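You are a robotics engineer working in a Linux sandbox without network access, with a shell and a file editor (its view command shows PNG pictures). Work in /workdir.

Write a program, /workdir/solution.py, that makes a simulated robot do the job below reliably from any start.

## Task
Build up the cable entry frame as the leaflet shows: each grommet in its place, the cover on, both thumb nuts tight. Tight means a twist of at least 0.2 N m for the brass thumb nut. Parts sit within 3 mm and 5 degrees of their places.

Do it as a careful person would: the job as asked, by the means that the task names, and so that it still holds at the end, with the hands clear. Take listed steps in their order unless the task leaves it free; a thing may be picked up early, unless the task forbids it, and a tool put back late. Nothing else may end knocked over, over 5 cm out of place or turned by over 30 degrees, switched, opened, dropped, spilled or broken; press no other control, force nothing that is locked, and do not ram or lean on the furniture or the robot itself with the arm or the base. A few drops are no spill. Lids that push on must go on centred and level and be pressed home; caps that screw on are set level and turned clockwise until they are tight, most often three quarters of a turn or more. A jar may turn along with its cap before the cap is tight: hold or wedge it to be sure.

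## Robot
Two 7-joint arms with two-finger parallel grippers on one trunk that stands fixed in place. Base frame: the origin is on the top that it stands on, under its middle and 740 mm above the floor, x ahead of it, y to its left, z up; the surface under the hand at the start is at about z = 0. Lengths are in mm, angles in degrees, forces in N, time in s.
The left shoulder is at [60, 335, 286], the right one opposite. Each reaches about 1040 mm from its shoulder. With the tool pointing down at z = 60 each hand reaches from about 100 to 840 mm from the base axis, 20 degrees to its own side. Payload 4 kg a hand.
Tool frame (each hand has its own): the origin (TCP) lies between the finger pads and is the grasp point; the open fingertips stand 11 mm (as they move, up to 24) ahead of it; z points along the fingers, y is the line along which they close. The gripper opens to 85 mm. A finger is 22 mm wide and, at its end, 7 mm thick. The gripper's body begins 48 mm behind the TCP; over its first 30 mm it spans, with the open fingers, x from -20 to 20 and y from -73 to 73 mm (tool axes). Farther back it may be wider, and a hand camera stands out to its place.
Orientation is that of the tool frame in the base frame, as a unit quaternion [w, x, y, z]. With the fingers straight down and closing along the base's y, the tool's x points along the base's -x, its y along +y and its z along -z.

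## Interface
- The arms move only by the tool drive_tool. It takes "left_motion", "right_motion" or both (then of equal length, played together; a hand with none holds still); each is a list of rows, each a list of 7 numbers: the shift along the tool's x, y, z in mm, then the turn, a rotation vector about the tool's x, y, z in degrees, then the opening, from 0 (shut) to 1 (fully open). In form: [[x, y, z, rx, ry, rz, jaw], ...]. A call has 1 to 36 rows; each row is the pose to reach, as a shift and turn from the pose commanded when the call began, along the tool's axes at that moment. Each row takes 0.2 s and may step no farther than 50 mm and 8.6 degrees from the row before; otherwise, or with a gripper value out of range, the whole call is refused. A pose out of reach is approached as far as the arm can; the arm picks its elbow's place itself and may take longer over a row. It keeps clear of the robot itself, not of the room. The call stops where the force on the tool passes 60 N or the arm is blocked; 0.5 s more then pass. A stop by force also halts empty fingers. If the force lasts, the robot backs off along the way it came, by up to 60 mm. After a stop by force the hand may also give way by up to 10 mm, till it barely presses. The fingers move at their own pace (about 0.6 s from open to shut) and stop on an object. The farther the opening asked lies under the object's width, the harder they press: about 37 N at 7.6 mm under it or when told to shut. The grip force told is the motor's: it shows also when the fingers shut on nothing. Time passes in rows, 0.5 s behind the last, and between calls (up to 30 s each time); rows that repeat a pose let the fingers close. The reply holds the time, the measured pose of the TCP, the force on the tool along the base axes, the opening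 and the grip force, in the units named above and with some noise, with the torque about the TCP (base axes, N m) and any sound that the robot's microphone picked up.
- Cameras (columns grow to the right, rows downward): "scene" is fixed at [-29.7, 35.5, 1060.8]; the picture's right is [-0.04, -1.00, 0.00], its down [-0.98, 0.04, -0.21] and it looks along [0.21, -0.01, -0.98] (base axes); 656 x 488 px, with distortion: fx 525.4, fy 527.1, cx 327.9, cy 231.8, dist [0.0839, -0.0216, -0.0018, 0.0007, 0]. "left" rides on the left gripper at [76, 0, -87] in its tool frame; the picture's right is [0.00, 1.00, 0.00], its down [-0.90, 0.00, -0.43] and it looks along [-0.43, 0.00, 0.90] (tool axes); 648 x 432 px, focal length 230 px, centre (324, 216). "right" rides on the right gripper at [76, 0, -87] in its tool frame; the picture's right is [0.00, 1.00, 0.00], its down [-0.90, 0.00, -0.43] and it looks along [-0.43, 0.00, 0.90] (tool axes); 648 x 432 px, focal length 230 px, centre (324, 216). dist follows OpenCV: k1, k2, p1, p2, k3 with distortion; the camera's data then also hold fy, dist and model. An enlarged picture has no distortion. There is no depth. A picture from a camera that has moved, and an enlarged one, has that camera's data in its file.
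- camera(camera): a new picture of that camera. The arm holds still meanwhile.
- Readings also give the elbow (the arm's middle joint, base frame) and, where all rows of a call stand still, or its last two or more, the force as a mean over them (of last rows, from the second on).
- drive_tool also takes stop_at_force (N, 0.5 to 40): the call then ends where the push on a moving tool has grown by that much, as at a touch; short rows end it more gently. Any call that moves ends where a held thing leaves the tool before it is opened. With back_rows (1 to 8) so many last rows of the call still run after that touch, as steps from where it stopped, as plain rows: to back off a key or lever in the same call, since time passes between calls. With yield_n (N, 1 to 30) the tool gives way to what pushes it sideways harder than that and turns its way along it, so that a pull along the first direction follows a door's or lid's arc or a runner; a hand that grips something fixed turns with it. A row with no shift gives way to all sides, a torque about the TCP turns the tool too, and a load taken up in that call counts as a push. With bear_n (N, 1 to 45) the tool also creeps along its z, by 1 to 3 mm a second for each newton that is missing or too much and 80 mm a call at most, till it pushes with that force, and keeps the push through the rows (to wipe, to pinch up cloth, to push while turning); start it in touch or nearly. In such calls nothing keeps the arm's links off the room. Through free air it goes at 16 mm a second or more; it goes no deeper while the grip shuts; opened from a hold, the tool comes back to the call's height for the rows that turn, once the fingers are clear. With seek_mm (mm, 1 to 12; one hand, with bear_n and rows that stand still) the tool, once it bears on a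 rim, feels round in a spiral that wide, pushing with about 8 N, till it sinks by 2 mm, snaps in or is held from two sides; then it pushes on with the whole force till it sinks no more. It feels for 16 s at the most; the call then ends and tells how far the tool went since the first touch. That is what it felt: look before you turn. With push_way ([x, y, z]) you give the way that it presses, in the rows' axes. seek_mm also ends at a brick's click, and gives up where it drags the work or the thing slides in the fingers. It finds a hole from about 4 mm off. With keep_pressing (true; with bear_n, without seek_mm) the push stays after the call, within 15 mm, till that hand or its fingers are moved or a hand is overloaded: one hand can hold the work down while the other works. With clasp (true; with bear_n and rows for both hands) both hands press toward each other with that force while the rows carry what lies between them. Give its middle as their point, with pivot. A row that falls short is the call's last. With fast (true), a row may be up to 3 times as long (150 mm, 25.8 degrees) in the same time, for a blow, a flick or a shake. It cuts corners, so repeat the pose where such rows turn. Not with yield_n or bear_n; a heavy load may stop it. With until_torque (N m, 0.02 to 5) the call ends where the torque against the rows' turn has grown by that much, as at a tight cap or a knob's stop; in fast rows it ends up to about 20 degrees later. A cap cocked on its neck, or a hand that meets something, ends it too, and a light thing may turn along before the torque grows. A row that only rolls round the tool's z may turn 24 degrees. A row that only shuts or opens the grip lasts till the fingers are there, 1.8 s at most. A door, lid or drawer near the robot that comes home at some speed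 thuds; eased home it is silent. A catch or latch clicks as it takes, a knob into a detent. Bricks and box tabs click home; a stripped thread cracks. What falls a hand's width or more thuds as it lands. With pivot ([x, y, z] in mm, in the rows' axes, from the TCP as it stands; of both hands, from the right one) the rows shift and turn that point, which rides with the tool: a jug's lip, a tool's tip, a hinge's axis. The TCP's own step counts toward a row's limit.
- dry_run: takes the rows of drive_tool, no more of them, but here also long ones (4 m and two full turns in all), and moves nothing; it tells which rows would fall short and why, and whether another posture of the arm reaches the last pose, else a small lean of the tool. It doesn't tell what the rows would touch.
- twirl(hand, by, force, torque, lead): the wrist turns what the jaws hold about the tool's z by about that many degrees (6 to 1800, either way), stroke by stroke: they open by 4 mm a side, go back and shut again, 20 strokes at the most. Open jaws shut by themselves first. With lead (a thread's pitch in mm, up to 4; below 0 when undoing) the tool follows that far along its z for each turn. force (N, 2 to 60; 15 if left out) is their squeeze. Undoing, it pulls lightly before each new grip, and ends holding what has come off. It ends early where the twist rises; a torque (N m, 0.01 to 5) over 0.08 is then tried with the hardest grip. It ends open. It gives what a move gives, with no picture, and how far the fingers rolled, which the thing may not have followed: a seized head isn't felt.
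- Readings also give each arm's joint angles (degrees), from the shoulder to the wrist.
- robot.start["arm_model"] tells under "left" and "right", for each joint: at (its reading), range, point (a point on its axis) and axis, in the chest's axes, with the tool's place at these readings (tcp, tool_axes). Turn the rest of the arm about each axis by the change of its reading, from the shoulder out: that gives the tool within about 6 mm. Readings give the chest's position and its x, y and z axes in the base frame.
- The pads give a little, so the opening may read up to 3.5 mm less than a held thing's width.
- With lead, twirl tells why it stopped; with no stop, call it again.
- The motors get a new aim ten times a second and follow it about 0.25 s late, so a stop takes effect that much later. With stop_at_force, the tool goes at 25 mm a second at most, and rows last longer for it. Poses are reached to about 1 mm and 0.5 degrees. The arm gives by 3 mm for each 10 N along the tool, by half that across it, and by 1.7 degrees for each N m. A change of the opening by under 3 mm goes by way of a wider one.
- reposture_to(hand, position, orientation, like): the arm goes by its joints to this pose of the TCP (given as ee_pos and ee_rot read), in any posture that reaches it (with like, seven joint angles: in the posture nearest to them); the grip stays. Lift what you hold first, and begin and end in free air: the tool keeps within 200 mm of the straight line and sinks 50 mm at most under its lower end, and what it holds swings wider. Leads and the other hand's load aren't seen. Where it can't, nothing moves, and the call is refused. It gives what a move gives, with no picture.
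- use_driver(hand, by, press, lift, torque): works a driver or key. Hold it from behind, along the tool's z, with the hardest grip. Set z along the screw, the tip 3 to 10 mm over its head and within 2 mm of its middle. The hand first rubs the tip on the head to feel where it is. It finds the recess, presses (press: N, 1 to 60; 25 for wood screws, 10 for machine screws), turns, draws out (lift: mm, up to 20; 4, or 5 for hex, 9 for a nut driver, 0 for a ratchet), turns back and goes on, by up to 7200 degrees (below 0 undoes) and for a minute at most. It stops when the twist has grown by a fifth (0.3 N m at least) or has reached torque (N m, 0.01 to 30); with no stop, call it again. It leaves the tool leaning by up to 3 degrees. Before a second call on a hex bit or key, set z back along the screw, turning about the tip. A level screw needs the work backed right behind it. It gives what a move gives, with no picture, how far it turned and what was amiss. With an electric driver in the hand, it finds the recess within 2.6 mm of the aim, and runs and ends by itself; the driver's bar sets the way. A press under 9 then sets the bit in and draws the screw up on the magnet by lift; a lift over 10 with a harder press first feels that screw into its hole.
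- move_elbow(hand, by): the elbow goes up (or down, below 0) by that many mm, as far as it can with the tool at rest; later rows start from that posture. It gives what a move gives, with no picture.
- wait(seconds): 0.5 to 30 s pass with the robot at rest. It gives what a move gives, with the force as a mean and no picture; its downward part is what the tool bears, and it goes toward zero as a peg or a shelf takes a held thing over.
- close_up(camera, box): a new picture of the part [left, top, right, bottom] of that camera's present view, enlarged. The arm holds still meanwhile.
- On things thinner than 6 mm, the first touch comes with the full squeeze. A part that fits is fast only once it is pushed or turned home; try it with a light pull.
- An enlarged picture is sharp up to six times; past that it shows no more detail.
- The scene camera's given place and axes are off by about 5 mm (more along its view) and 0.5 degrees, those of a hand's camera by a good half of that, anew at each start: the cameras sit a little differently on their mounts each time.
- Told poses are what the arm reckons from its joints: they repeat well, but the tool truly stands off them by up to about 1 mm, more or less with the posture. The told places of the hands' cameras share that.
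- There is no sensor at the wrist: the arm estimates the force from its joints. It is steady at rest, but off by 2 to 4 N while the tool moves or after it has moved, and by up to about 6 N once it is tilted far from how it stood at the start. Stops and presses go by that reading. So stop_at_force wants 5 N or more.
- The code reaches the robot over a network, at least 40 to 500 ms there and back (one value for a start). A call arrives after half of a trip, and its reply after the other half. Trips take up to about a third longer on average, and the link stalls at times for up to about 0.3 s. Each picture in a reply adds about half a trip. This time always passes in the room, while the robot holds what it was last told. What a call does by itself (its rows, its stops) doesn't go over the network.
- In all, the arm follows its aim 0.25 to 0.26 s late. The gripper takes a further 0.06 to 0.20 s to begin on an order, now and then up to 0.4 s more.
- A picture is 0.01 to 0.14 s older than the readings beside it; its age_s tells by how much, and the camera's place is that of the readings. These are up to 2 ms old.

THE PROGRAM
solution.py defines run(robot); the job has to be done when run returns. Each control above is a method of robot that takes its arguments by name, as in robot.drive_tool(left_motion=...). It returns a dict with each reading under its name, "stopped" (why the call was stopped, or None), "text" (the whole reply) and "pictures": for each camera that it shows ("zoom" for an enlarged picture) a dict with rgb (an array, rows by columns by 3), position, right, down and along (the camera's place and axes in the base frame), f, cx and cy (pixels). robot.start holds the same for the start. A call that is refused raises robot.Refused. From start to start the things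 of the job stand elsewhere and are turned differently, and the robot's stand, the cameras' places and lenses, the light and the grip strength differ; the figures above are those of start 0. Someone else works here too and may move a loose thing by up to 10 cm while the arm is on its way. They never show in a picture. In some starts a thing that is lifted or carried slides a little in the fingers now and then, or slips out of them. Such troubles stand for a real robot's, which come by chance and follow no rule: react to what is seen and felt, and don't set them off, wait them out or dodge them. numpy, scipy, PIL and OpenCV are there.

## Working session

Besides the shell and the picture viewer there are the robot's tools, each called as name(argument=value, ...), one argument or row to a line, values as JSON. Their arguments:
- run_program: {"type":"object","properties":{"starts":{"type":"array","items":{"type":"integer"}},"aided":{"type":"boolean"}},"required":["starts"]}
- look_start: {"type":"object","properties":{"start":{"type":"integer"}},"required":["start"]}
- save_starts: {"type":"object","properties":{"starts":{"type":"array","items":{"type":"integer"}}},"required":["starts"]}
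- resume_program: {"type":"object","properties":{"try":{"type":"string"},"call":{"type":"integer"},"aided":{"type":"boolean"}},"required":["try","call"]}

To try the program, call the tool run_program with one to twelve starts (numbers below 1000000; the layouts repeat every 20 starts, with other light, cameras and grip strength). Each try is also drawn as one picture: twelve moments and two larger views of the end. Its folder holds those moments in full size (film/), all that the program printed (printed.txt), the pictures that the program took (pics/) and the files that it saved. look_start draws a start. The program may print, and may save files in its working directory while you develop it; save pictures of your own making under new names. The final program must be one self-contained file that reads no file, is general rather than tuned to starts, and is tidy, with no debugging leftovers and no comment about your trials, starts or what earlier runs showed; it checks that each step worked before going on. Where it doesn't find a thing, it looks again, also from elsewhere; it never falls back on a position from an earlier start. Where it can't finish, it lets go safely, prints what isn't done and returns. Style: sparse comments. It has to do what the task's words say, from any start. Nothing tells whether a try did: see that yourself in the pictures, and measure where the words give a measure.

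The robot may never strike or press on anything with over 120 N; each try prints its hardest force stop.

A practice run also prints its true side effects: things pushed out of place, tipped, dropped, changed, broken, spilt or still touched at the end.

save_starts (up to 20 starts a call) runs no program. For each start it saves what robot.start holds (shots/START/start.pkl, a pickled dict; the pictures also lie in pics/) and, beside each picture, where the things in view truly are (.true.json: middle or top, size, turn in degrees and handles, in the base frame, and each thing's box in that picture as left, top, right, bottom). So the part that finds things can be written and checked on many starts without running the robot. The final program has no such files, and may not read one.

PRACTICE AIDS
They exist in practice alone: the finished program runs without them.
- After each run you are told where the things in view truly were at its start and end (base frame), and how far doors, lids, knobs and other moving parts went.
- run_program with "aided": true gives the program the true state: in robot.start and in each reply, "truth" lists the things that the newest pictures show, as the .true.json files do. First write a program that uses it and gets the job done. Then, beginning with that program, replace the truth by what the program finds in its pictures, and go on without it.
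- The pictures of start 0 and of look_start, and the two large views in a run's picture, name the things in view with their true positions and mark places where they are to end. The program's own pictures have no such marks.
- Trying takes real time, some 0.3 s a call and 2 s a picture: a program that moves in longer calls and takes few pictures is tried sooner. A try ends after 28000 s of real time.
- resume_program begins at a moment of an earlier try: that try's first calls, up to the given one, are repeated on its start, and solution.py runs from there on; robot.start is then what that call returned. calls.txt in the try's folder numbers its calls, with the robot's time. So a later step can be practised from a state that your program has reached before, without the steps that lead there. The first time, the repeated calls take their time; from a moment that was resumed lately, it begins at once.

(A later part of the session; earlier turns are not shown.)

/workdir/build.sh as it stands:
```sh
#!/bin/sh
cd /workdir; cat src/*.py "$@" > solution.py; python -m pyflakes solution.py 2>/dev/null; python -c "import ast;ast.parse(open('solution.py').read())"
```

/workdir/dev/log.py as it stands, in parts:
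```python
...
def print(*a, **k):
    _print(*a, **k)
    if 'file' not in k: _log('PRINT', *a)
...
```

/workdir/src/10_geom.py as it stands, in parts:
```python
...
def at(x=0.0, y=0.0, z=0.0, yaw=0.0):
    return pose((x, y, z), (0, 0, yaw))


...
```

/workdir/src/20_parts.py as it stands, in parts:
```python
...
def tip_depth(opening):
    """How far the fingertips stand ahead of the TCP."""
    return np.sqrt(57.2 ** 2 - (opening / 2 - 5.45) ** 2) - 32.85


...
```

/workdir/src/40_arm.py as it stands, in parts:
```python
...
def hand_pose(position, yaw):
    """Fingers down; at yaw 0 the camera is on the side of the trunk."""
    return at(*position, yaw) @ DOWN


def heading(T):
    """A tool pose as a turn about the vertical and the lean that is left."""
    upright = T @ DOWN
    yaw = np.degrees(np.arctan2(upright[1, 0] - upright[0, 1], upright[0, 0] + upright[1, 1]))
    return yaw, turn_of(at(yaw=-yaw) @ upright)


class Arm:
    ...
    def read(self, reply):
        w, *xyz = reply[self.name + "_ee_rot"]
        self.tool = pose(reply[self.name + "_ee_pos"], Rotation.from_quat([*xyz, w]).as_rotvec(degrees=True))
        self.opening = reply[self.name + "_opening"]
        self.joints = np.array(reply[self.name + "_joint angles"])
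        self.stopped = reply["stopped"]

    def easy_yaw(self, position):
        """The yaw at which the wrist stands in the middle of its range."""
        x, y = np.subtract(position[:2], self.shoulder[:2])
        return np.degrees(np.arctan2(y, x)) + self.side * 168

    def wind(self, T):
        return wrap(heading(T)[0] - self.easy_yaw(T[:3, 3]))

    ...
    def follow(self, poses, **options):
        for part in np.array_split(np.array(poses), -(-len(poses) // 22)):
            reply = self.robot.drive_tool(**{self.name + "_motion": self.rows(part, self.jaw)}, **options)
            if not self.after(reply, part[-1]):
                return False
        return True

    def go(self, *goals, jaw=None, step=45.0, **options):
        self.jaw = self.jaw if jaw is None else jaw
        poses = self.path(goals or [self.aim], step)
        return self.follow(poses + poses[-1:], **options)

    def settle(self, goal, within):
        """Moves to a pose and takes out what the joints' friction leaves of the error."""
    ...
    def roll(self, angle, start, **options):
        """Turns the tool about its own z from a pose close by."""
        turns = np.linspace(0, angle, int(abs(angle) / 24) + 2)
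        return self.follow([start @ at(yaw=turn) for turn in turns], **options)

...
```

```bash
cd /workdir; grep -n "drive_tool" runs/017_start41/calls.txt | awk '$2>2181 && $2<2186'; cat > dev/exp_nut.py <<'E'

np.set_printoptions(precision=1, suppress=True, linewidth=250)
def run(robot):
    robot.start.setdefault("arm_model", {h: {"point": [[60, 330 * s, -128], [62, 335 * s, 0]]} for h, s in (("left", 1), ("right", -1))})
    arm = Arm(robot, "left"); arm.jaw = 16
    place = np.array([*PLACE, 99 + tip_depth(25) - 3.5])
    start = hand_pose(place, arm.easy_yaw(place) + 125)
    def turn(angle, step, tq):
        y0 = heading(arm.tool)[0]; s = arm.aim
        arm.follow([s @ at(yaw=a) for a in np.linspace(0, angle, int(angle / step) + 2)[1:]], until_torque=tq)
        return '%s%.0f' % ('STOP' if arm.stopped else 'ok', (y0 - heading(arm.tool)[0] + 20) % 360 - 20)
    for k in range(13):
        arm.go(jaw=36); arm.roll(arm.wind(arm.aim) - 125, arm.aim); arm.settle(start, 0.6); arm.go(jaw=0)
        out = [turn(24, 3, 0.2), turn(130, 24, 0.4)]
        arm.go(jaw=36); arm.go(jaw=0)
        out.append(turn(24, 3, 0.15))
        r = robot.twirl(hand='left', by=24, force=60, torque=0.22)
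        arm.read(r); arm.aim, arm.jaw = arm.tool, arm.opening
        print(k, '%.0f' % r['time_s'], *out, '| twirl', r['fingers rolled'], r['strokes'], (r['stopped'] or '')[:62], arm.tool[2, 3])
    arm.go(jaw=40); arm.go(at(z=60) @ arm.aim); arm.go(hand_pose((300,400,300),90))
PLACE = (310, -185)
E
./build.sh dev/exp_nut.py
```

```text
1156:1156 2182.0 s drive_tool
1157:1157 2183.1 s drive_tool
1158:1158 2184.3 s drive_tool
```

```bash
cd /workdir && ls && cat dev/exp_nut.py && cat src/40_arm.py && cat src/60_job.py
```

```text
bak
build.sh
dev
pics
runs
shots
solution.py
src
start0
tmp

np.set_printoptions(precision=1, suppress=True, linewidth=250)
def run(robot):
    robot.start.setdefault("arm_model", {h: {"point": [[60, 330 * s, -128], [62, 335 * s, 0]]} for h, s in (("left", 1), ("right", -1))})
    arm = Arm(robot, "left"); arm.jaw = 16
    place = np.array([*PLACE, 99 + tip_depth(25) - 3.5])
    start = hand_pose(place, arm.easy_yaw(place) + 125)
    def turn(angle, step, tq):
        y0 = heading(arm.tool)[0]; s = arm.aim
        arm.follow([s @ at(yaw=a) for a in np.linspace(0, angle, int(angle / step) + 2)[1:]], until_torque=tq)
        return '%s%.0f' % ('STOP' if arm.stopped else 'ok', (y0 - heading(arm.tool)[0] + 20) % 360 - 20)
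    for k in range(13):
        arm.go(jaw=36); arm.roll(arm.wind(arm.aim) - 125, arm.aim); arm.settle(start, 0.6); arm.go(jaw=0)
        out = [turn(24, 3, 0.2), turn(130, 24, 0.4)]
        arm.go(jaw=36); arm.go(jaw=0)
        out.append(turn(24, 3, 0.15))
        r = robot.twirl(hand='left', by=24, force=60, torque=0.22)
        arm.read(r); arm.aim, arm.jaw = arm.tool, arm.opening
        print(k, '%.0f' % r['time_s'], *out, '| twirl', r['fingers rolled'], r['strokes'], (r['stopped'] or '')[:62], arm.tool[2, 3])
    arm.go(jaw=40); arm.go(at(z=60) @ arm.aim); arm.go(hand_pose((300,400,300),90))
PLACE = (310, -185)

# ---------------------------------------------------------------- arms

DOWN = pose(turn=(0, 180, 0))
NUT_START = 125.0
MOUNT = pose((76.3, 0, -86.8), (0, -25.47, 0)) @ at(yaw=90)


class Trouble(Exception):
    pass


def hand_pose(position, yaw):
    """Fingers down; at yaw 0 the camera is on the side of the trunk."""
    return at(*position, yaw) @ DOWN


def heading(T):
    """A tool pose as a turn about the vertical and the lean that is left."""
    upright = T @ DOWN
    yaw = np.degrees(np.arctan2(upright[1, 0] - upright[0, 1], upright[0, 0] + upright[1, 1]))
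    return yaw, turn_of(at(yaw=-yaw) @ upright)


class Arm:
    def __init__(self, robot, name):
        self.robot, self.name = robot, name
        self.side = 1 if name == "left" else -1
        joint = robot.start["arm_model"][name]["point"]
        self.shoulder = np.add(robot.start["chest position"], [*joint[0][:2], joint[1][2]])
        self.mount = MOUNT
        self.read(robot.start)
        self.aim, self.jaw, self.first_joints = self.tool, self.opening, self.joints

    def read(self, reply):
        w, *xyz = reply[self.name + "_ee_rot"]
        self.tool = pose(reply[self.name + "_ee_pos"], Rotation.from_quat([*xyz, w]).as_rotvec(degrees=True))
        self.opening = reply[self.name + "_opening"]
        self.joints = np.array(reply[self.name + "_joint angles"])
        self.stopped = reply["stopped"]

    def easy_yaw(self, position):
        """The yaw at which the wrist stands in the middle of its range."""
        x, y = np.subtract(position[:2], self.shoulder[:2])
        return np.degrees(np.arctan2(y, x)) + self.side * 168

    def wind(self, T):
        return wrap(heading(T)[0] - self.easy_yaw(T[:3, 3]))

    def path(self, goals, step=45.0, start=None):
        """Poses through the goals, with a halt at each, turning the way that the wrist allows."""
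        poses, here = [], self.aim if start is None else start
        yaw = heading(here)[0]
        middle = self.easy_yaw(here[:3, 3]) - self.side * self.joints[6]
        yaw = middle + wrap(yaw - middle)
        for goal in goals:
            near = yaw + wrap(heading(goal)[0] - yaw)
            far = self.easy_yaw(goal[:3, 3]) + self.wind(goal)
            end = near if abs(near - yaw) < 15 else far
            a, b = np.r_[here[:3, 3], yaw, heading(here)[1]], np.r_[goal[:3, 3], end, heading(goal)[1]]
            n = int(max(1, np.ceil(norm((b - a)[:3]) / step), np.ceil((abs(b - a)[3] + norm((b - a)[4:])) / 8)))
            leg = [at(*v[:4]) @ pose(turn=v[4:]) @ DOWN for v in np.linspace(a, b, n + 1)[1:]]
            poses += leg + leg[-1:] * (n > 1 and goal is not goals[-1])
            here, yaw = goal, end
        return poses

    def reaches(self, goals):
        poses = self.path(goals)
        rows = self.rows(poses, self.jaw)[::-(len(poses) // 30 + 1)][::-1]
        try:
            reply = self.robot.dry_run(**{self.name + "_motion": rows})
        except self.robot.Refused:
            return False
        return not any("fall short" in key for key in reply)

    def rows(self, poses, jaw):
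        rows, before = [], np.zeros(3)
        for T in poses:
            step = inv(self.aim) @ T
            turn = turn_of(step)
            turn = min((turn + k * 360 * unit(turn) for k in (0, -1, 1)), key=lambda t: norm(t - before))
            rows.append([float(v) for v in (*step[:3, 3], *turn, np.clip(jaw / 85, 0, 1))])
            before = turn
        return rows

    def after(self, reply, goal):
        """Takes in the reply to a move; tells whether the tool got to its goal."""
        self.read(reply)
        off = inv(goal) @ self.tool
        error = max(norm(off[:3, 3]), 2 * norm(turn_of(off)))
        self.aim = self.tool if self.stopped or error > 2 else goal @ pose(0.4 * off[:3, 3], 0.4 * turn_of(off))
        return not self.stopped and error < 6

    def follow(self, poses, **options):
        for part in np.array_split(np.array(poses), -(-len(poses) // 22)):
            reply = self.robot.drive_tool(**{self.name + "_motion": self.rows(part, self.jaw)}, **options)
            if not self.after(reply, part[-1]):
                return False
        return True

    def go(self, *goals, jaw=None, step=45.0, **options):
        self.jaw = self.jaw if jaw is None else jaw
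        poses = self.path(goals or [self.aim], step)
        return self.follow(poses + poses[-1:], **options)

    def settle(self, goal, within):
        """Moves to a pose and takes out what the joints' friction leaves of the error."""
        there = self.go(goal, step=30)
        for _ in range(4):
            off = inv(goal) @ self.tool
            if not there or (norm(off[:2, 3]) < within and norm(turn_of(off)) < within):
                break
            self.aim = self.tool
            there = self.go(goal)
        return there

    def roll(self, angle, start, **options):
        """Turns the tool about its own z from a pose close by."""
        turns = np.linspace(0, angle, int(abs(angle) / 24) + 2)
        return self.follow([start @ at(yaw=turn) for turn in turns], **options)

    def unwind(self):
        """Takes an arm that has wound itself up back to a posture like its first; tells whether it did."""
        if np.abs(self.joints - self.first_joints)[:6].max() < 100:
            return False
        goal = hand_pose((380, self.side * 280, 380), self.side * 90)
        self.go(at(z=goal[2, 3] - self.aim[2, 3]) @ self.aim, step=30)
        *xyz, w = Rotation.from_matrix(goal[:3, :3]).as_quat().tolist()
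        return self.tool[2, 3] > 300 and self.after(self.robot.reposture_to(
            hand=self.name, position=goal[:3, 3].tolist(), orientation=[w, *xyz], like=self.first_joints.tolist()), goal)

    def check(self, done):
        if not done:
            raise Trouble(f"the {self.name} hand stopped: {self.stopped or 'it fell short of its goal'}")

    def look(self, points=None, margin=10.0, most=6.0):
        """A picture, enlarged on these points if any are given."""
        if points is None:
            picture = self.robot.camera(camera=self.name)["pictures"][self.name]
        else:
            whole = self.robot.start["pictures"][self.name]
            size = np.array(whole["rgb"].shape[1::-1])
            local = apply(inv(self.tool @ self.mount), points)
            uv = [whole["cx"], whole["cy"]] + whole["f"] * local[:, :2] / np.maximum(local[:, 2:], 20)
            edge = margin * whole["f"] / max(20, local[:, 2].min())
            low, high = np.maximum(uv.min(axis=0) - edge, 0), np.minimum(uv.max(axis=0) + edge, size)
            span = np.ceil(np.clip(((high - low) / size).max(), 1 / most, 1) * 216) / 216 * size
            corner = np.round(np.clip((low + high - span) / 2, 0, size - span))
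            window = [int(round(v)) for v in (*corner, *(corner + span))]
            picture = self.robot.close_up(camera=self.name, box=window)["pictures"]["zoom"]
        axes = Rotation.from_matrix(np.c_[picture["right"], picture["down"], picture["along"]]).as_matrix()
        tool = self.tool.copy()
        tool[:3, :3] = axes @ MOUNT[:3, :3].T
        return View(picture, tool, self.mount, self.opening)


# ---------------------------------------------------------------- the job

STRIPS = ((300, 450, 150), (370, 400, 100), (240, 490, 170))
NUT_LANDING = 5.7
TIGHT = 0.2


def name_of(part):
    return part.kind + " grommet" * (part.shape is GROMMET)


def sits_in(part, seat):
    """Whether a grommet or the cover is in its seat, or a nut on its stud."""
    off = inv(seat.pose) @ part.pose
    if part.shape is NUT:
        return norm(off[:2, 3]) < 3 and off[2, 3] < NUT_LANDING + 4 and off[2, 2] > 0.95
    return norm(off[:2, 3]) < 2 and off[2, 3] < 3.5 and np.abs(off.diagonal()).min() > 0.996


class Job:
    def __init__(self, robot):
        self.robot = robot
        self.arms = [Arm(robot, "left"), Arm(robot, "right")]
        self.scene = Scene(self.arms)
        self.active = self.load = self.source = None
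        self.steps, self.doubts = [], []
        self.width, self.viewpoint, self.unsure = 0.0, 0, True

    # ------------------------------------------------------------ moving about

    def travel(self, arm, goal, jaw=None, then=None):
        """Takes a hand to a pose by a free way, if there is one and it can go on from there."""
        if self.active and self.active is not arm:
            self.park(self.active)
        self.active = arm
        for _ in range(2):
            for way in itertools.islice(self.scene.ways(arm, goal, max(arm.opening, jaw or 0), self.load), 5):
                if arm.reaches(way if then is None else way + [then]):
                    arm.check(arm.go(*way, jaw=jaw, step=30 if self.load else 45))
                    return True
            if not arm.unwind():
                break
        return False

    def park(self, arm):
        arm.unwind()
        places = [(x, arm.side * y, 330) for x, y in ((300, 520), (350, 450))]
        if not any(self.travel(arm, hand_pose(place, arm.side * 90), 85) for place in places):
            raise Trouble(f"the {arm.name} hand finds no way to its rest")
        self.active = None

    def regard(self, points, stands, margin=10.0):
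        """Pictures of the points, each from the next of the tool poses that an arm can take."""
        for stand in stands:
            for arm in sorted(self.arms, key=lambda a: self.scene.strain(a, stand) + (a is not self.active)):
                if np.isfinite(self.scene.strain(arm, stand)) and self.travel(arm, stand, 85):
                    yield arm.look(points, margin)
                    break

    # ------------------------------------------------------------ looking round

    def calibrate(self, arm):
        found = []
        for x in (300, 360, 240):
            self.travel(arm, hand_pose((x, arm.side * 450, 330), arm.side * 90))
            views = []
            for jaw in (34, 85):
                arm.go(jaw=jaw)
                views.insert(0, arm.look(apply(arm.tool, pads_shape(arm.opening).corners), 3))
            found.append(find_mount(views))
            if found[-1][0] > 0.7:
                break
        support, mount = best_of(found)
        arm.mount = mount if support > 0.5 else arm.mount

    def survey(self):
        """Looks over the whole bench and takes stock of all that lies on it."""
        scene, views = self.scene, []
        x, outer, inner = STRIPS[self.viewpoint % len(STRIPS)]
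        first, second = sorted(self.arms, key=lambda a: a is not self.active)
        for arm, y in ((first, inner), (first, outer), (second, outer), (second, inner)):
            if self.travel(arm, hand_pose((x, arm.side * y, 330), arm.side * 90), 85):
                views += [arm.look(grid(165, 170, step=165) + (middle, arm.side * y, 0), 2) for middle in (165, 475)]
        bench = bare_bench(views) if views else np.zeros(1, bool)
        if not bench.any():
            raise Trouble("the bench is not seen")
        far, field = cells_of(bench)[:, 0].max() - 35, edge_field(views, 9)
        scene.frame = scene.frame or next(iter(find_frame(views, field)), None)
        scene.leaflet = next(iter(find_leaflet(views, far)), scene.leaflet)
        if not scene.frame or not scene.leaflet:
            self.viewpoint += 1
            raise Trouble("the frame or the leaflet is not seen")
        scene.bench, scene.loose = bench, []
        scene.furniture = [scene.leaflet, Thing(WALL, at(max(far, scene.leaflet.corners[:, 0].max())))]
        scene.furniture += find_trays(views, field, scene.things())
        if not any(seat.shape is COVER for seat in scene.fitted):
            scene.loose += find_covers(views, field, scene.things())
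        scene.loose += find_parts(views, bench, scene.things())

    def frame_views(self, height):
        """Pictures of the frame from the side that should bear the mark."""
        frame = self.scene.frame
        stands = [hand_pose(apply(frame.pose, (0, -ahead * height, height)), yaw_of(frame.pose) + 90 + turn)
                  for ahead, turn in ((0.22, 0), (0.22, 30), (0.22, -30), (0.03, 0), (0.03, 40), (0.03, -40))]
        corners = [(x, -10, z) for x in (-88, 88) for z in (20, 107)]
        return itertools.islice(self.regard(apply(frame.pose, corners), stands, height / 8), 2)

    def find_mark(self):
        for _ in range(2):
            for view in self.frame_views(160):
                support, frame = best_of(refine([view], FRAME, self.scene.frame.pose @ at(x), (2, 2, 1, 0.2, 0.2, 1),
                                                reaches=(3, 2, 1.2, 0.7, 0.5)) for x in (0, -4, 4, -8, 8))
                if support > 0.45:
                    self.scene.frame = frame
                if shows_mark(view, self.scene.frame):
                    return
            self.scene.frame.pose = self.scene.frame.pose @ at(yaw=180)
        raise Trouble("the orange mark is not seen on the frame")

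    def distrust(self, part):
        return 30 * sum(norm(part.place - place) < 15 for place in self.doubts) + 400 * max(0, 0.55 - part.support)

    def missing(self):
        """The kinds of which fewer parts are surely seen than are still needed."""
        seen = Counter(part.kind for part in self.scene.loose if self.distrust(part) < 10)
        return Counter(seat.kind for seat in self.open_seats()) - seen

    def search_frame(self):
        scene = self.scene
        for view in self.frame_views(240):
            self.measure_frame(view, [])
            seats = [scene.on_frame(seat) for seat in self.open_seats()]
            scene.loose += find_strays(view, scene.frame, seats, self.missing(), scene.things())
< truncated lines 322-325 >
...d_leaflet(self):
        leaflet = self.scene.leaflet
        stands = [hand_pose(apply(leaflet.pose, (x, y, 330)), yaw)
                  for x, y in ((-30, -270), (-30, -220), (40, -250)) for yaw in (90, -90)]
        for view in self.regard(apply(leaflet.pose @ SHEET, grid(85, 55, step=5) + DRAWN_CELLS.mean(axis=0)), stands):
            rows = read_drawing(view, leaflet)
            if rows:
                return rows
        raise Trouble("the leaflet cannot be read")

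    def prepare(self):
        self.find_mark()
        rows = self.read_leaflet()
        print("The leaflet shows, from the mark on: bottom row", *rows[0], "- top row", *rows[1])
        self.steps = [[Thing(GROMMET, at((c - 2) * PITCH, 0, FLOOR + (r + 0.5) * ROW), kind)
                       for c, kind in enumerate(row)] for r, row in enumerate(rows)]
        self.steps.append([Thing(COVER, at(z=POST_TOP + 6.5), "cover")])
        self.steps.append([Thing(NUT, at(x, 0, POST_TOP + 20.5), "nut") for x in (-STUD_X, STUD_X)])

    # ------------------------------------------------------------ taking a part

    def plan(self, part, seat, near=False):
        direct = self.scene.grasp(part, seat, self.active, True, near)
        if direct[0] < 12:
            return direct
        cost, grasp = self.scene.grasp(part, seat, self.active, False, near)
        return min(direct, (cost + 12, grasp), key=lambda p: p[0])

    def choose(self):
        """The part to take next and its seat: first what lies on the frame, then sure parts that are easy to take."""
        scene, seats = self.scene, self.next_seats()
        strays = [(seat not in seats, norm(scene.on_frame(seat).place - part.place), part, seat)
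                  for part in scene.loose if part.place[2] > FLOOR for seat in self.open_seats() if seat.kind == part.kind]
        if strays:
            return min(strays, key=lambda s: s[:2])[2:]
        options = [(self.distrust(part) + norm(part.place - self.active.aim[:3, 3]) / 300, part, seat)
                   for seat in seats for part in scene.loose if part.kind == seat.kind]
        if not options or min(self.distrust(o[1]) for o in options) > 10 and self.viewpoint < len(STRIPS):
            self.viewpoint += 1
            raise Trouble("nothing is seen of: " + ", ".join(map(name_of, seats)))
        best = (np.inf, None, None)
        for cost, part, seat in sorted(options, key=lambda o: o[0]):
            if cost + 2 < best[0]:
                best = min(best, (cost + self.plan(part, seat)[0], part, seat), key=lambda b: b[0])
        if best[1] is None:
            self.viewpoint += 1
            raise Trouble("there is no room to take: " + ", ".join(map(name_of, seats)))
        return best[1:]

    def look_again(self, arm, part):
        view, others = arm.look(part.corners, 16), self.scene.things(but=part)
        if view.free(apply(part.pose, part.shape.skin), others).mean() < 0.25:
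            return
        ground, found = floor_under(part.place, others), []
        floor = max(ground, part.corners[:, 2].min())
        for k, (level, leans) in enumerate([(z, (0,)) for z in (ground, floor, ground + 7, ground + 14)] + [(floor, (12, 24))]):
            support, seen = recognise(view, part.shape, part.place, level, others, leans)
            found.append((support - 0.01 * k, seen))
            if support > 0.8:
                break
        support, seen = best_of(found)
        if support < 0.56:
            self.doubts.append(part.place)
            raise Trouble(f"the {name_of(part)} is not where it was seen")
        part.pose, part.support = seen.pose, 1.0
        for tray in others:
            if tray.shape is TRAY and tray.gap(part) < 12:
                support, seen = refine([view], TRAY, tray.pose, (2, 2, 0.3, 0.1, 0.1, 0.5), [part], (3, 2, 1.2, 0.7))
                tray.pose = seen.pose if support > 0.4 else tray.pose

    def close_in(self, part, seat):
        """Brings a hand over a part and returns the grasp that suits it as seen from there."""
        seen = False
        for _ in range(12):
            grasp = self.plan(part, seat, seen)[1]
            if not grasp:
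                break
            arm, above = grasp.arm, at(z=HOVER) @ grasp.tool
            off = inv(arm.aim) @ above
            if seen and arm is self.active and norm(off[:3, 3]) < 12 and norm(turn_of(off)) < 20:
                if arm.reaches([above, grasp.tool]):
                    return grasp
            elif self.travel(arm, above, grasp.jaw, grasp.tool):
                self.look_again(arm, part)
                seen = True
                continue
            self.scene.failed.append((arm, grasp.tool))
        self.doubts.append(part.place)
        raise Trouble(f"no hand gets at the {name_of(part)}")

    def holds(self):
        return self.load is not None and self.width - 4.5 < self.active.opening < self.width + 3

    def take(self, grasp, part):
        arm = grasp.arm
        arm.check(arm.go(at(z=HOVER - 10) @ grasp.tool, jaw=grasp.jaw))
        if not arm.go(grasp.tool, stop_at_force=10):
            self.scene.failed.append((arm, grasp.tool))
            arm.check(False)
        arm.go(jaw=grasp.width - 9)
        self.load, self.width, self.source = part.to(inv(arm.tool) @ part.pose), grasp.width, arm.tool
        if not self.holds():
            raise Trouble(f"the fingers missed the {name_of(part)}")
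        self.scene.loose.remove(part)
        rise = max(HOVER, POST_TOP + 25 - part.place[2]) if part.gap(self.scene.frame) < 3 else HOVER
        arm.check(arm.go(at(z=rise) @ arm.aim, step=20))

    def measure_load(self, view):
        held = self.load.to(view.tool @ self.load.pose)
        support, seen = in_hand(view, held)
        if not self.holds():
            raise Trouble(f"the {name_of(held)} is no longer held")
        if support > 0.35:
            self.load = held.to(inv(view.tool) @ seen.pose)

    def release(self, rise=HOVER):
        arm, self.load = self.active, None
        arm.go(jaw=min(85, arm.opening + 9))
        arm.check(arm.go(at(z=rise) @ arm.aim, step=30))

    def put_down(self):
        """Sets the load on a free spot, upright if the grip allows, so that it can be taken anew."""
        arm, seat = self.active, next(s for s in self.open_seats() if s.shape is self.load.shape)
        self.measure_load(arm.look(apply(arm.tool @ self.load.pose, self.load.shape.corners), 14))
        for tool in itertools.chain(itertools.islice(self.scene.set_downs(arm, self.load, seat), 10), [self.source]):
            if self.travel(arm, at(z=25) @ tool, then=tool):
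                arm.go(at(z=-3) @ tool, stop_at_force=8)
                if self.holds() and arm.tool[2, 3] - tool[2, 3] > 3:
                    self.measure_load(arm.look(apply(arm.tool @ self.load.pose, self.load.shape.corners), 14))
                part = self.load.to(arm.tool @ self.load.pose)
                if self.holds() and part.corners[:, 2].min() > 4:
                    continue
                self.scene.loose.append(part)
                return self.release()
        raise Trouble(f"there is no free spot for the {name_of(self.load)}")

    # ------------------------------------------------------------ fitting a part

    def measure_frame(self, view, screens):
        scene = self.scene
        screens = screens + [scene.on_frame(seat) for seat in scene.fitted]
        found = [refine([view], FRAME, scene.frame.pose @ at(x), (1.2, 1.2, 0.6, 0.1, 0.1, 0.15), screens)
                 for x in (0, -3, 3)]
        support, frame = best_of((support - 0.05 * (k > 0), frame) for k, (support, frame) in enumerate(found))
        scene.frame = frame if support > 0.4 else scene.frame

    def insert(self, seat):
        """Lowers the load into its seat; tells whether it got there."""
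        arm, scene, shape = self.active, self.scene, seat.shape
        entry = (POST_TOP if shape is GROMMET else STUD_TOP) + shape.high[2] - seat.place[2]
        landing = NUT_LANDING if shape is NUT else 0.0
        aside = 30 * scene.frame.pose[:3, 1] * (shape is COVER)
        for push in (12, 18, 25):
            tools = scene.seatings(arm, self.load, seat, self.width)
            if not any(self.travel(arm, pose(aside + (entry + 25) * UP) @ T, then=T) for T in tools):
                scene.failed += [(arm, T) for T in tools]
                return False
            near = apply(scene.frame.pose, grid(30, 10, 20, 10) + (seat.place[0], 0, seat.place[2] + entry - 20))
            view = arm.look(np.r_[apply(arm.tool @ self.load.pose, shape.corners), near], 6)
            self.measure_load(view)
            self.measure_frame(view, [self.load.to(view.tool @ self.load.pose)])
            tools = scene.seatings(arm, self.load, seat, self.width)
            tools = [T for T in tools if norm(turn_of(inv(arm.aim) @ T)) < 25]
            if not tools:
                return False
            arm.check(arm.go(at(z=entry + 12) @ tools[0], step=30))
            arm.check(arm.settle(at(z=entry + 3) @ tools[0], 0.8 if shape is GROMMET else 0.4))
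            arm.go(at(z=landing - 3) @ tools[0], stop_at_force=8 if shape is NUT else push)
            arm.check(self.holds())
            short = (arm.tool @ self.load.pose)[2, 3] - scene.on_frame(seat).place[2] - landing
            if short < 2.5 and self.start_thread() if shape is NUT else short < 2.2:
                return True
            arm.check(arm.go(at(z=tools[0][2, 3] + entry + 15 - arm.aim[2, 3]) @ arm.aim, step=20))
        return False

    def start_thread(self):
        """Turns the held nut onto its stud and tries it with a light pull."""
        arm = self.active
        centre, start = (arm.tool @ self.load.pose)[:3, 3], arm.tool
        turns = np.linspace(0, 2 * NUT_START, 33)
        arm.follow([at(*centre - (1.2 + turn / 360) * UP, -turn) @ pose(-centre) @ start for turn in turns])
        low = arm.tool
        arm.go(at(z=5) @ low)
        arm.check(self.holds())
        return arm.tool[2, 3] - low[2, 3] < 2.5

    def stroke_start(self, arm, seat):
        place = self.scene.on_frame(seat).place + (tip_depth(25) - 3.5) * UP
        return hand_pose(place, arm.easy_yaw(place) + NUT_START)

    def reach_for_nut(self, nut, seat):
        """Brings open fingers round a nut that already sits on its stud."""
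        for arm in sorted(self.arms, key=lambda a: self.scene.strain(a, self.stroke_start(a, seat))):
            if self.travel(arm, at(z=HOVER) @ self.stroke_start(arm, seat), 40, self.stroke_start(arm, seat)):
                self.measure_frame(arm.look(nut.corners, 40), [nut])
                return arm.check(arm.go(self.stroke_start(arm, seat), stop_at_force=10))
        raise Trouble("no hand gets at the nut on its stud")

    def tighten(self, seat):
        """Runs the nut down with the hardest grip, till two strokes in a row end at the twist that is asked."""
        arm, self.load, stops = self.active, None, 0
        for _ in range(18):
            arm.go(jaw=36)
            arm.check(arm.roll(arm.wind(arm.aim) - NUT_START, arm.aim) and arm.settle(self.stroke_start(arm, seat), 0.6))
            arm.go(jaw=0)
            if arm.opening < 20:
                raise Trouble("the nut is not on its stud")
            arm.roll(2 * NUT_START, at(z=-0.8) @ arm.aim, until_torque=TIGHT)
            stops = stops + 1 if "torque" in (arm.stopped or "") else 0
            if stops == 2:
                return
        raise Trouble("the nut does not come tight")

    def check_seat(self, seat):
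        scene = self.scene
        target = scene.on_frame(seat)
        view = self.active.look(np.r_[target.corners, target.corners + 20 * UP], 14)
        self.measure_frame(view, [target])
        support, seen = over_seat(view, scene.on_frame(seat), scene.things())
        if support < 0.5 or seen.place[2] - scene.on_frame(seat).place[2] > 3.5:
            raise Trouble(f"the {name_of(seat)} is not seen in its seat")

    def fit_next(self):
        part, seat = self.choose()
        if seat in self.next_seats() and sits_in(part, self.scene.on_frame(seat)):
            if seat.shape is NUT:
                self.reach_for_nut(part, seat)
            self.scene.loose.remove(part)
        else:
            grasp = self.close_in(part, seat)
            self.take(grasp, part)
            if not grasp.direct or seat not in self.next_seats():
                return self.put_down()
            if not self.insert(seat):
                raise Trouble(f"the {name_of(seat)} does not go into its seat")
        if seat.shape is NUT:
            self.tighten(seat)
        if seat.shape is NUT or self.load:
            self.release(max(HOVER, STUD_TOP - seat.place[2] + 10))
            self.check_seat(seat)
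        self.scene.fitted.append(seat)

    # ------------------------------------------------------------ the whole of it

    def clear_hand(self):
        if self.holds():
            self.put_down()
        elif self.active and self.active.tool[2, 3] < 250:
            self.release(HOVER + 20)
        self.load = None

    def open_seats(self):
        return [seat for step in self.steps for seat in step if seat not in self.scene.fitted]

    def next_seats(self):
        """The open seats of the first step that is not complete."""
        left = self.open_seats()
        return [seat for step in self.steps if left[0] in step for seat in step if seat in left]

    def work(self):
        for arm in self.arms:
            self.calibrate(arm)
        setbacks = 0
        for _ in range(60):
            try:
                if self.unsure:
                    self.clear_hand()
                    self.survey()
                    if self.missing():
                        self.search_frame()
                    self.unsure = False
                if not self.steps:
                    self.prepare()
                if not self.open_seats():
                    return
                self.fit_next()
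            except (Trouble, self.robot.Refused) as trouble:
                print("Looking again:", trouble)
                self.unsure, setbacks = True, setbacks + 1
                if setbacks > 12:
                    return

    def finish(self):
        try:
            self.clear_hand()
            if self.active:
                self.park(self.active)
        except (Trouble, self.robot.Refused) as trouble:
            print("The hands are not clear:", trouble)
        missing = [name_of(seat) for seat in self.open_seats()]
        if not self.steps:
            print("Not done: nothing is fitted.")
        elif missing:
            print("Not done, still to be fitted:", ", ".join(missing))
        else:
            print("Done: all grommets are in place, the cover is on and both nuts are tight.")


def run(robot):
    job = Job(robot)
    try:
        job.work()
    except (Trouble, robot.Refused) as trouble:
        print("Giving up:", trouble)
    job.finish()
```

resume_program(
  try="017_start41",
  call=1157,
)

```text
start 41: the program ran to its end; ended at 2507 s after 140 calls; force stops 0; side effects: none; picture: runs/018_start41/film.png
truly, at the start (base frame, mm): grey grommet middle [406.0, -194.0, 12.0], turned 138.0 degrees; blue grommet middle [146.0, 15.0, 12.0], turned -73.0 degrees; black grommet middle [158.0, 93.0, 12.0], turned 115.0 degrees; grey grommet middle [197.0, 235.0, 12.0], turned -134.0 degrees; red grommet middle [404.0, -257.0, 12.0], turned 112.0 degrees; green grommet middle [332.0, 129.0, 16.0], turned 129.0 degrees; red grommet middle [212.0, 41.0, 12.0], turned -156.0 degrees; grey grommet middle [463.0, 249.0, 12.0], turned 40.0 degrees; blue grommet middle [218.0, -132.0, 12.0], turned 28.0 degrees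; black grommet middle [160.0, -175.0, 12.0], turned -152.0 degrees; frame cover middle [544.0, 65.0, 7.0], turned 139.0 degrees; brass thumb nut middle [388.0, -107.0, 8.0], turned -173.0 degrees; brass thumb nut middle [170.0, -280.0, 8.0], turned -52.0 degrees; leaflet middle [572.0, -276.0, 133.0], turned -86.0 degrees; white parts tray middle [310.0, -345.0, 6.0], turned -90.0 degrees; white parts tray middle [325.0, 144.0, 6.0], turned -92.0 degrees
truly, at the end (base frame, mm): grey grommet middle [310.0, -58.0, 44.0], turned -90.0 degrees; blue grommet middle [310.0, -136.0, 67.0], turned 90.0 degrees; black grommet middle [310.0, -162.0, 67.0], turned 90.0 degrees; grey grommet middle [310.0, -136.0, 44.0], turned -90.0 degrees; red grommet middle [310.0, -162.0, 44.0], turned 90.0 degrees; green grommet middle [310.0, -58.0, 67.0], turned 90.0 degrees; red grommet middle [310.0, -84.0, 67.0], turned 90.0 degrees; grey grommet middle [310.0, -110.0, 67.0], turned -90.0 degrees; blue grommet middle [310.0, -84.0, 44.0], turned 90.0 degrees; black grommet middle [310.0, -110.0, 44.0], turned -90.0 degrees; frame cover middle [310.0, -110.0, 85.0], turned 90.0 degrees; brass thumb nut middle [310.0, -35.0, 99.0], turned 23.0 degrees; brass thumb nut middle [310.0, -185.0, 99.0], turned -16.0 degrees; white parts tray middle [310.0, -345.0, 6.0], turned -90.0 degrees; white parts tray middle [325.0, 144.0, 6.0], turned -92.0 degrees; notebook middle [605.0, 310.0, 7.0], turned 6.0 degrees
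0 2206 ok24 ok131 STOP6 | twirl 24.0 1  119.6
1 2228 ok24 ok130 ok24 | twirl 24.0 1  119.6
2 2253 ok24 ok130 ok24 | twirl 24.0 1  119.0
3 2276 ok24 ok130 ok24 | twirl 24.0 1  119.9
4 2300 ok24 ok130 STOP7 | twirl 24.0 1  119.0
5 2324 ok24 ok130 ok24 | twirl 24.0 1  119.1
6 2348 ok24 ok130 ok24 | twirl 24.0 1  119.8
7 2371 ok24 ok130 STOP13 | twirl 24.0 1  119.0
8 2398 ok24 ok131 ok24 | twirl 24.0 1  119.9
9 2429 ok24 ok130 STOP1 | twirl 1.0 2 the twist at the wrist rose to the torque asked for 119.8
10 2447 STOP0 STOP21 STOP0 | twirl 24.0 1  119.0
11 2473 STOP0 STOP22 STOP0 | twirl 0.0 2 the twist at the wrist rose to the torque asked for 119.4
12 2501 ok23 ok130 STOP0 | twirl 13.0 2 the twist at the wrist rose to the torque asked for 119.1
```

```bash
cd /workdir && cat src/50_plan.py && grep -n "def search_frame" -A12 src/60_job.py && cat dev/drop.py | head -70
```

```text
# ---------------------------------------------------------------- planning grasps and ways

HOVER = 45.0
MARGINS = {LEAFLET: 8.0, WALL: 8.0, ARM_BASE: 12.0, TRUNK: 12.0}


@dataclass(eq=False)
class Grasp:
    arm: Arm
    tool: np.ndarray
    width: float
    jaw: float
    direct: bool


def closing_lines(part):
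    """The (direction, width, way down, fit to go into the frame) of the ways to close on a part."""
    axes = part.pose[:3, :3].T
    if part.shape is NUT and abs(axes[2, 2]) > 0.7:
        return [(unit(np.cross(axes[2], at(yaw=yaw)[:3, 0])), 25.0, -axes[2] * np.sign(axes[2, 2]), axes[2, 2] > 0)
                for yaw in range(0, 360, 15)]
    if part.shape is NUT:
        across = unit(np.cross(axes[2], UP))
        return [(s * across, 25.0, -unit(np.cross(across, axes[2])), False) for s in (-1, 1)]
    top = np.abs(axes[:, 2]).argmax()
    return [(s * axes[k], 2 * part.shape.high[k], -axes[top] * np.sign(axes[top, 2]), (k, top) == (1, 2))
            for k in range(3) if k != top and part.shape.high[k] < 20 for s in (-1, 1)]


def grips(part):
    """The (cost, tool pose, width, opening on the way in, direct) of all grips on a part."""
    middle = apply(part.pose, (0, 0, 2.5 * (part.shape is NUT)))
    for y, width, down, fits in closing_lines(part):
        for pitch in (0, 15, -15, 30, -30, 45, -45, 60, -60):
            z = Rotation.from_rotvec(pitch * y, degrees=True).apply(down)
            for (depth, shallow), (play, tight), aside in itertools.product(
                    ((5, 0), (2.5, 0.6), (0, 2), (-2, 4)), ((14, 0), (9, 1), (5, 3)),
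                    (0, -20, 20, -40, 40) if part.shape is COVER else (0,)):
                T = np.eye(4)
                T[:3] = np.c_[np.cross(y, z), y, z, middle + aside * part.pose[:3, 0] - (tip_depth(width) - depth) * z]
                cost = shallow + tight + abs(pitch) / 10 + abs(aside) / 10
                yield cost, T, width, width + play, fits and not pitch and not aside


def upward_lines(part, tool):
    """The directions of a part that should point up when it is next set down."""
    if part.shape is NUT:
        across = unit(np.cross(UP, part.pose[:3, :3].T @ tool[:3, 1]))
        return [across, -across] if part.pose[2, 2] < -0.7 else [UP]
    if part.shape is COVER and tilt_of(part.pose) > 45:
        return [unit(part.pose[2, :3] + s * 1.1 * UP) for s in (-1, 1)]
    return [UP, -UP]


def raised(part, line):
    """The part's orientation after the least turn that makes this direction of it point up."""
    now = part.pose[:3, :3] @ line
    angle = np.degrees(np.arccos(np.clip(now[2], -1, 1)))
    return pose(turn=angle * unit(np.cross(now, UP))) @ pose(-part.place) @ part.pose


class Scene:
    """What is known to stand on the bench, and the grasps and ways that it leaves free."""

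    def __init__(self, arms):
        self.arms = arms
        self.body = [Thing(TRUNK, pose())] + [Thing(ARM_BASE, at(*arm.shoulder[:2])) for arm in arms]
        self.frame = self.leaflet = self.bench = None
        self.furniture, self.loose, self.fitted, self.failed = [], [], [], []

    def on_frame(self, seat):
        return seat.to(self.frame.pose @ seat.pose)

    def things(self, but=None):
        built = [self.frame, *map(self.on_frame, self.fitted)] if self.frame else []
        return [t for t in (*self.body, *self.furniture, *built, *self.loose) if t is not but]

    def room(self, tool, opening, things, load=None, most=10.0):
        """How far the hand, and a load posed in its frame, keep from the things."""
        movers = [Thing(hand_shape(round(opening)), tool), Thing(LENS, tool)]
        if min(m.corners[:, 2].min() for m in movers) < 1.5:
            return -1.0
        for mover in movers + ([load.to(tool @ load.pose)] if load else []):
            for thing in things:
                margin = MARGINS.get(thing.shape, 0.0)
                most = min(most, thing.gap(mover, most + margin) - margin)
                if most < 0:
                    return most
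        return most

    def strain(self, arm, tool):
        """A cost for how near a pose takes an arm to its limits, or to where it has failed."""
        span = norm(tool[:3, 3] - 310 * tool[:3, 2] - arm.shoulder)
        wind = abs(arm.wind(tool))
        if not 245 < span < 730 or wind > 155 or tool[2, 2] > -0.45:
            return np.inf
        again = sum(a is arm and norm((T - tool)[:3, 3]) < 12 and norm(turn_of(inv(T) @ tool)) < 12
                    for a, T in self.failed)
        return max(0, 290 - span, span - 620) / 15 + max(0, wind - 100) / 15 + 15 * again

    def seatings(self, arm, load, seat, opening):
        """The tool poses that put a load into its seat, the easiest first."""
        target = self.on_frame(seat).pose
        flip = pose(turn=(0, 180, 0)) if load.pose[2, 2] > 0 and load.shape is not NUT else pose()
        tools = [target @ at(yaw=yaw) @ flip @ inv(load.pose) for yaw in range(0, 360, 10 if load.shape is NUT else 180)]
        tools = [T for T in tools if np.isfinite(self.strain(arm, T))]
        tools.sort(key=lambda T: abs(arm.wind(T) - NUT_START * (load.shape is NUT)) + 10 * self.strain(arm, T))
        return [T for T in tools[:2] if tilt_of(T) < 12 and self.room(T, opening, self.body + self.furniture, most=1) > 0]

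    def grasp(self, part, seat, active, direct, near=None):
        """The best (cost, grasp) on a part; one that is not direct needs a place to set it down."""
        things = [t for t in self.things(but=part) if t.gap(part, 330) < 330]
        options = []
        for cost, tool, width, jaw, fits in grips(part):
            if fits or not direct:
                for arm in self.arms:
                    change = norm(turn_of(inv(arm.aim) @ tool)) if arm is active else 200
                    extra = min(change, 20) / 3 + change / 100 if near else change / 100
                    turning = 0 if direct or self.rights(part, tool) else 25
                    options.append((cost + extra + turning + self.strain(arm, tool), Grasp(arm, tool, width, jaw, direct)))
        best, rooms = (np.inf, None), {}
        for cost, g in sorted(options, key=lambda o: o[0]):
            if cost >= best[0]:
                break
            if id(g.tool) not in rooms:
                rooms[id(g.tool)] = min(self.room(g.tool, opening, things) for opening in (g.jaw, g.width))
            cost += max(0, 7 - rooms[id(g.tool)]) ** 2 / 5
            if rooms[id(g.tool)] > 1 and cost < best[0]:
                eye = (at(z=HOVER) @ g.tool @ MOUNT)[:3, 3]
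                cost += 5 * any(t.hides(eye, part.place[None])[0] for t in things)
                if direct:
                    tools = self.seatings(g.arm, part.to(inv(g.tool) @ part.pose), seat, g.width)
                    cost += min((self.strain(g.arm, T) for T in tools), default=np.inf) / 2
                best = min(best, (cost, g), key=lambda b: b[0])
        return best

    @staticmethod
    def rights(part, tool):
        """The orientations to which this grip can turn the part on its way to standing upright."""
        turns = [raised(part, line) for line in upward_lines(part, tool)]
        return [T for T in turns if (T @ inv(part.pose) @ tool)[2, 2] < -0.6]

    def set_downs(self, arm, load, seat):
        """Tool poses that put a load on a free part of the bench from where it can be taken again."""
        part = load.to(arm.tool @ load.pose)
        turns = self.rights(part, arm.tool) or [pose(-part.place) @ part.pose]
        free = 2 * ndimage.distance_transform_edt(self.bench).astype(np.float32)
        cells = np.argwhere(free[::12, ::12] > 28) * 12
        places = CORNER + 2 * cells[:, ::-1]
        costs = (norm(places - part.place[:2]) + norm(places - self.frame.place[:2])) / 8
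        costs += np.maximum(0, 190 - places[:, 0]) / 2 - np.minimum(free[tuple(cells.T)], 55)
        things, awkward = self.things(), []
        for place in places[np.argsort(costs)[:120]]:
            options = [at(*place, resting(part.shape, turn), yaw) @ turn for turn in turns for yaw in range(0, 360, 20)]
            options = [T for T in options if self.strain(arm, T @ inv(load.pose)) < 3
                       and sample(free, (part.to(T).corners[:, :2] - CORNER) / 2).min() > 12]
            options.sort(key=lambda T: self.strain(arm, T @ inv(load.pose)) + norm(turn_of(inv(part.pose) @ T)) / 100)
            for T in options[:5]:
                tool, upright = T @ inv(load.pose), tilt_of(T) < 20 and (T[2, 2] > 0 or part.shape is not NUT)
                if min(t.gap(part.to(T)) for t in things) > 20 and self.room(tool, arm.opening + 9, things) >= 10:
                    if not upright or len(awkward) > 150 or self.grasp(part.to(T), seat, arm, True)[0] < 6:
                        yield tool
                        break
                    awkward.append(tool)
        yield from awkward

    def ways(self, arm, goal, opening, load):
        """Lists of poses that lead up, across and down to a goal, the best first."""
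        here, things, rated = arm.aim, self.things(), []
        low = max(here[2, 3], goal[2, 3])
        middle = (here[:3, 3] + goal[:3, 3]) / 2
        for height, detour in itertools.product([low] + [z for z in (100, 150, 200, 260, 330) if z > low + 10],
                                                (None, 330, 260, 400)):
            ends = [at(z=height - T[2, 3]) @ T for T in (here, goal)]
            if detour:
                winds = [arm.wind(T) for T in ends]
                via = np.r_[detour, middle[1], height]
                ends.insert(1, hand_pose(via, arm.easy_yaw(via) + np.mean(winds)))
            length = 2 * height + sum(norm((a - b)[:3, 3]) for a, b in zip(ends, ends[1:])) + 60 * bool(detour)
            rated.append((length, ends))
        queue = [(length, k, False, ends) for k, (length, ends) in enumerate(rated)]
        heapq.heapify(queue)
        while queue:
            cost, k, checked, ends = heapq.heappop(queue)
            if checked:
                yield ends + [goal]
                continue
            room = 20.0
            for T in arm.path(ends, 20, start=ends[0]):
                room = self.room(T, opening, things, load, room) if room > 0.5 else room
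            if room > 0.5:
                heapq.heappush(queue, (cost + (20 - room) ** 2 * 2, k, True, ends))

129:    def search_frame(self):
130-        scene = self.scene
131-        for view in self.frame_views(240):
132-            self.measure_frame(view, [])
133-            seats = [scene.on_frame(seat) for seat in self.open_seats()]
134-            scene.loose += find_strays(view, scene.frame, seats, self.missing(), scene.things())
135-            if not self.missing():
136-                break
137-
138-    def read_leaflet(self):
139-        leaflet = self.scene.leaflet
140-        stands = [hand_pose(apply(leaflet.pose, (x, y, 330)), yaw)
141-                  for x, y in ((-30, -270), (-30, -220), (40, -250)) for yaw in (90, -90)]

import random as _rnd
_PLAN = {}
def _drop(job, why):
    arm = job.active; jaw = arm.jaw
    _log('INJECT', why, _d(job.load.to(arm.tool @ job.load.pose))); _print('INJECT %.0f' % _J['t'], why, job.load.kind)
    arm.go(jaw=job.width + 14); arm.go(jaw=jaw)
    raise Trouble('injected slip')
def _insert(self, seat, f=Job.insert):
    k = len(self.scene.fitted)
    if not _PLAN:
        r = _rnd.Random(str(self.robot.start['left_ee_pos']))
        for n in r.sample(range(10), 2): _PLAN[n] = r.choice(['over', 'rib', 'wrong', 'side', 'transit', 'transit'])
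        _PLAN[10] = r.choice([None, 'over', 'low', 'side', 'transit'])
        _PLAN[r.choice([11, 12])] = r.choice(['over', 'low', 'wrong', 'side', 'transit'])
        _PLAN['r'] = r
    how, r = _PLAN.pop(k, None), _PLAN['r']
    if how:
        arm, scene, shape = self.active, self.scene, seat.shape
        entry = (POST_TOP if shape is GROMMET else STUD_TOP) + shape.high[2] - seat.place[2]
        tools = scene.seatings(arm, self.load, seat, self.width)
        s = -1 if seat.place[0] > 0 else 1
        d = {'over': (0, 0, 25), 'low': (0, 0, 3), 'rib': (13 * s, 0, 25), 'wrong': (26 * s, 0, 10), 'side': (0, r.choice([-30, 30]) if shape is COVER else r.choice([-14, 14]), 25),
             'transit': (r.uniform(-60, 60), r.choice([-1, 1]) * r.uniform(40, 90), 25)}[how]
        for T in tools:
            if self.travel(arm, pose(scene.frame.pose[:3, :3] @ d + entry * UP) @ T): _drop(self, how)
    return f(self, seat)
Job.insert = _insert
```

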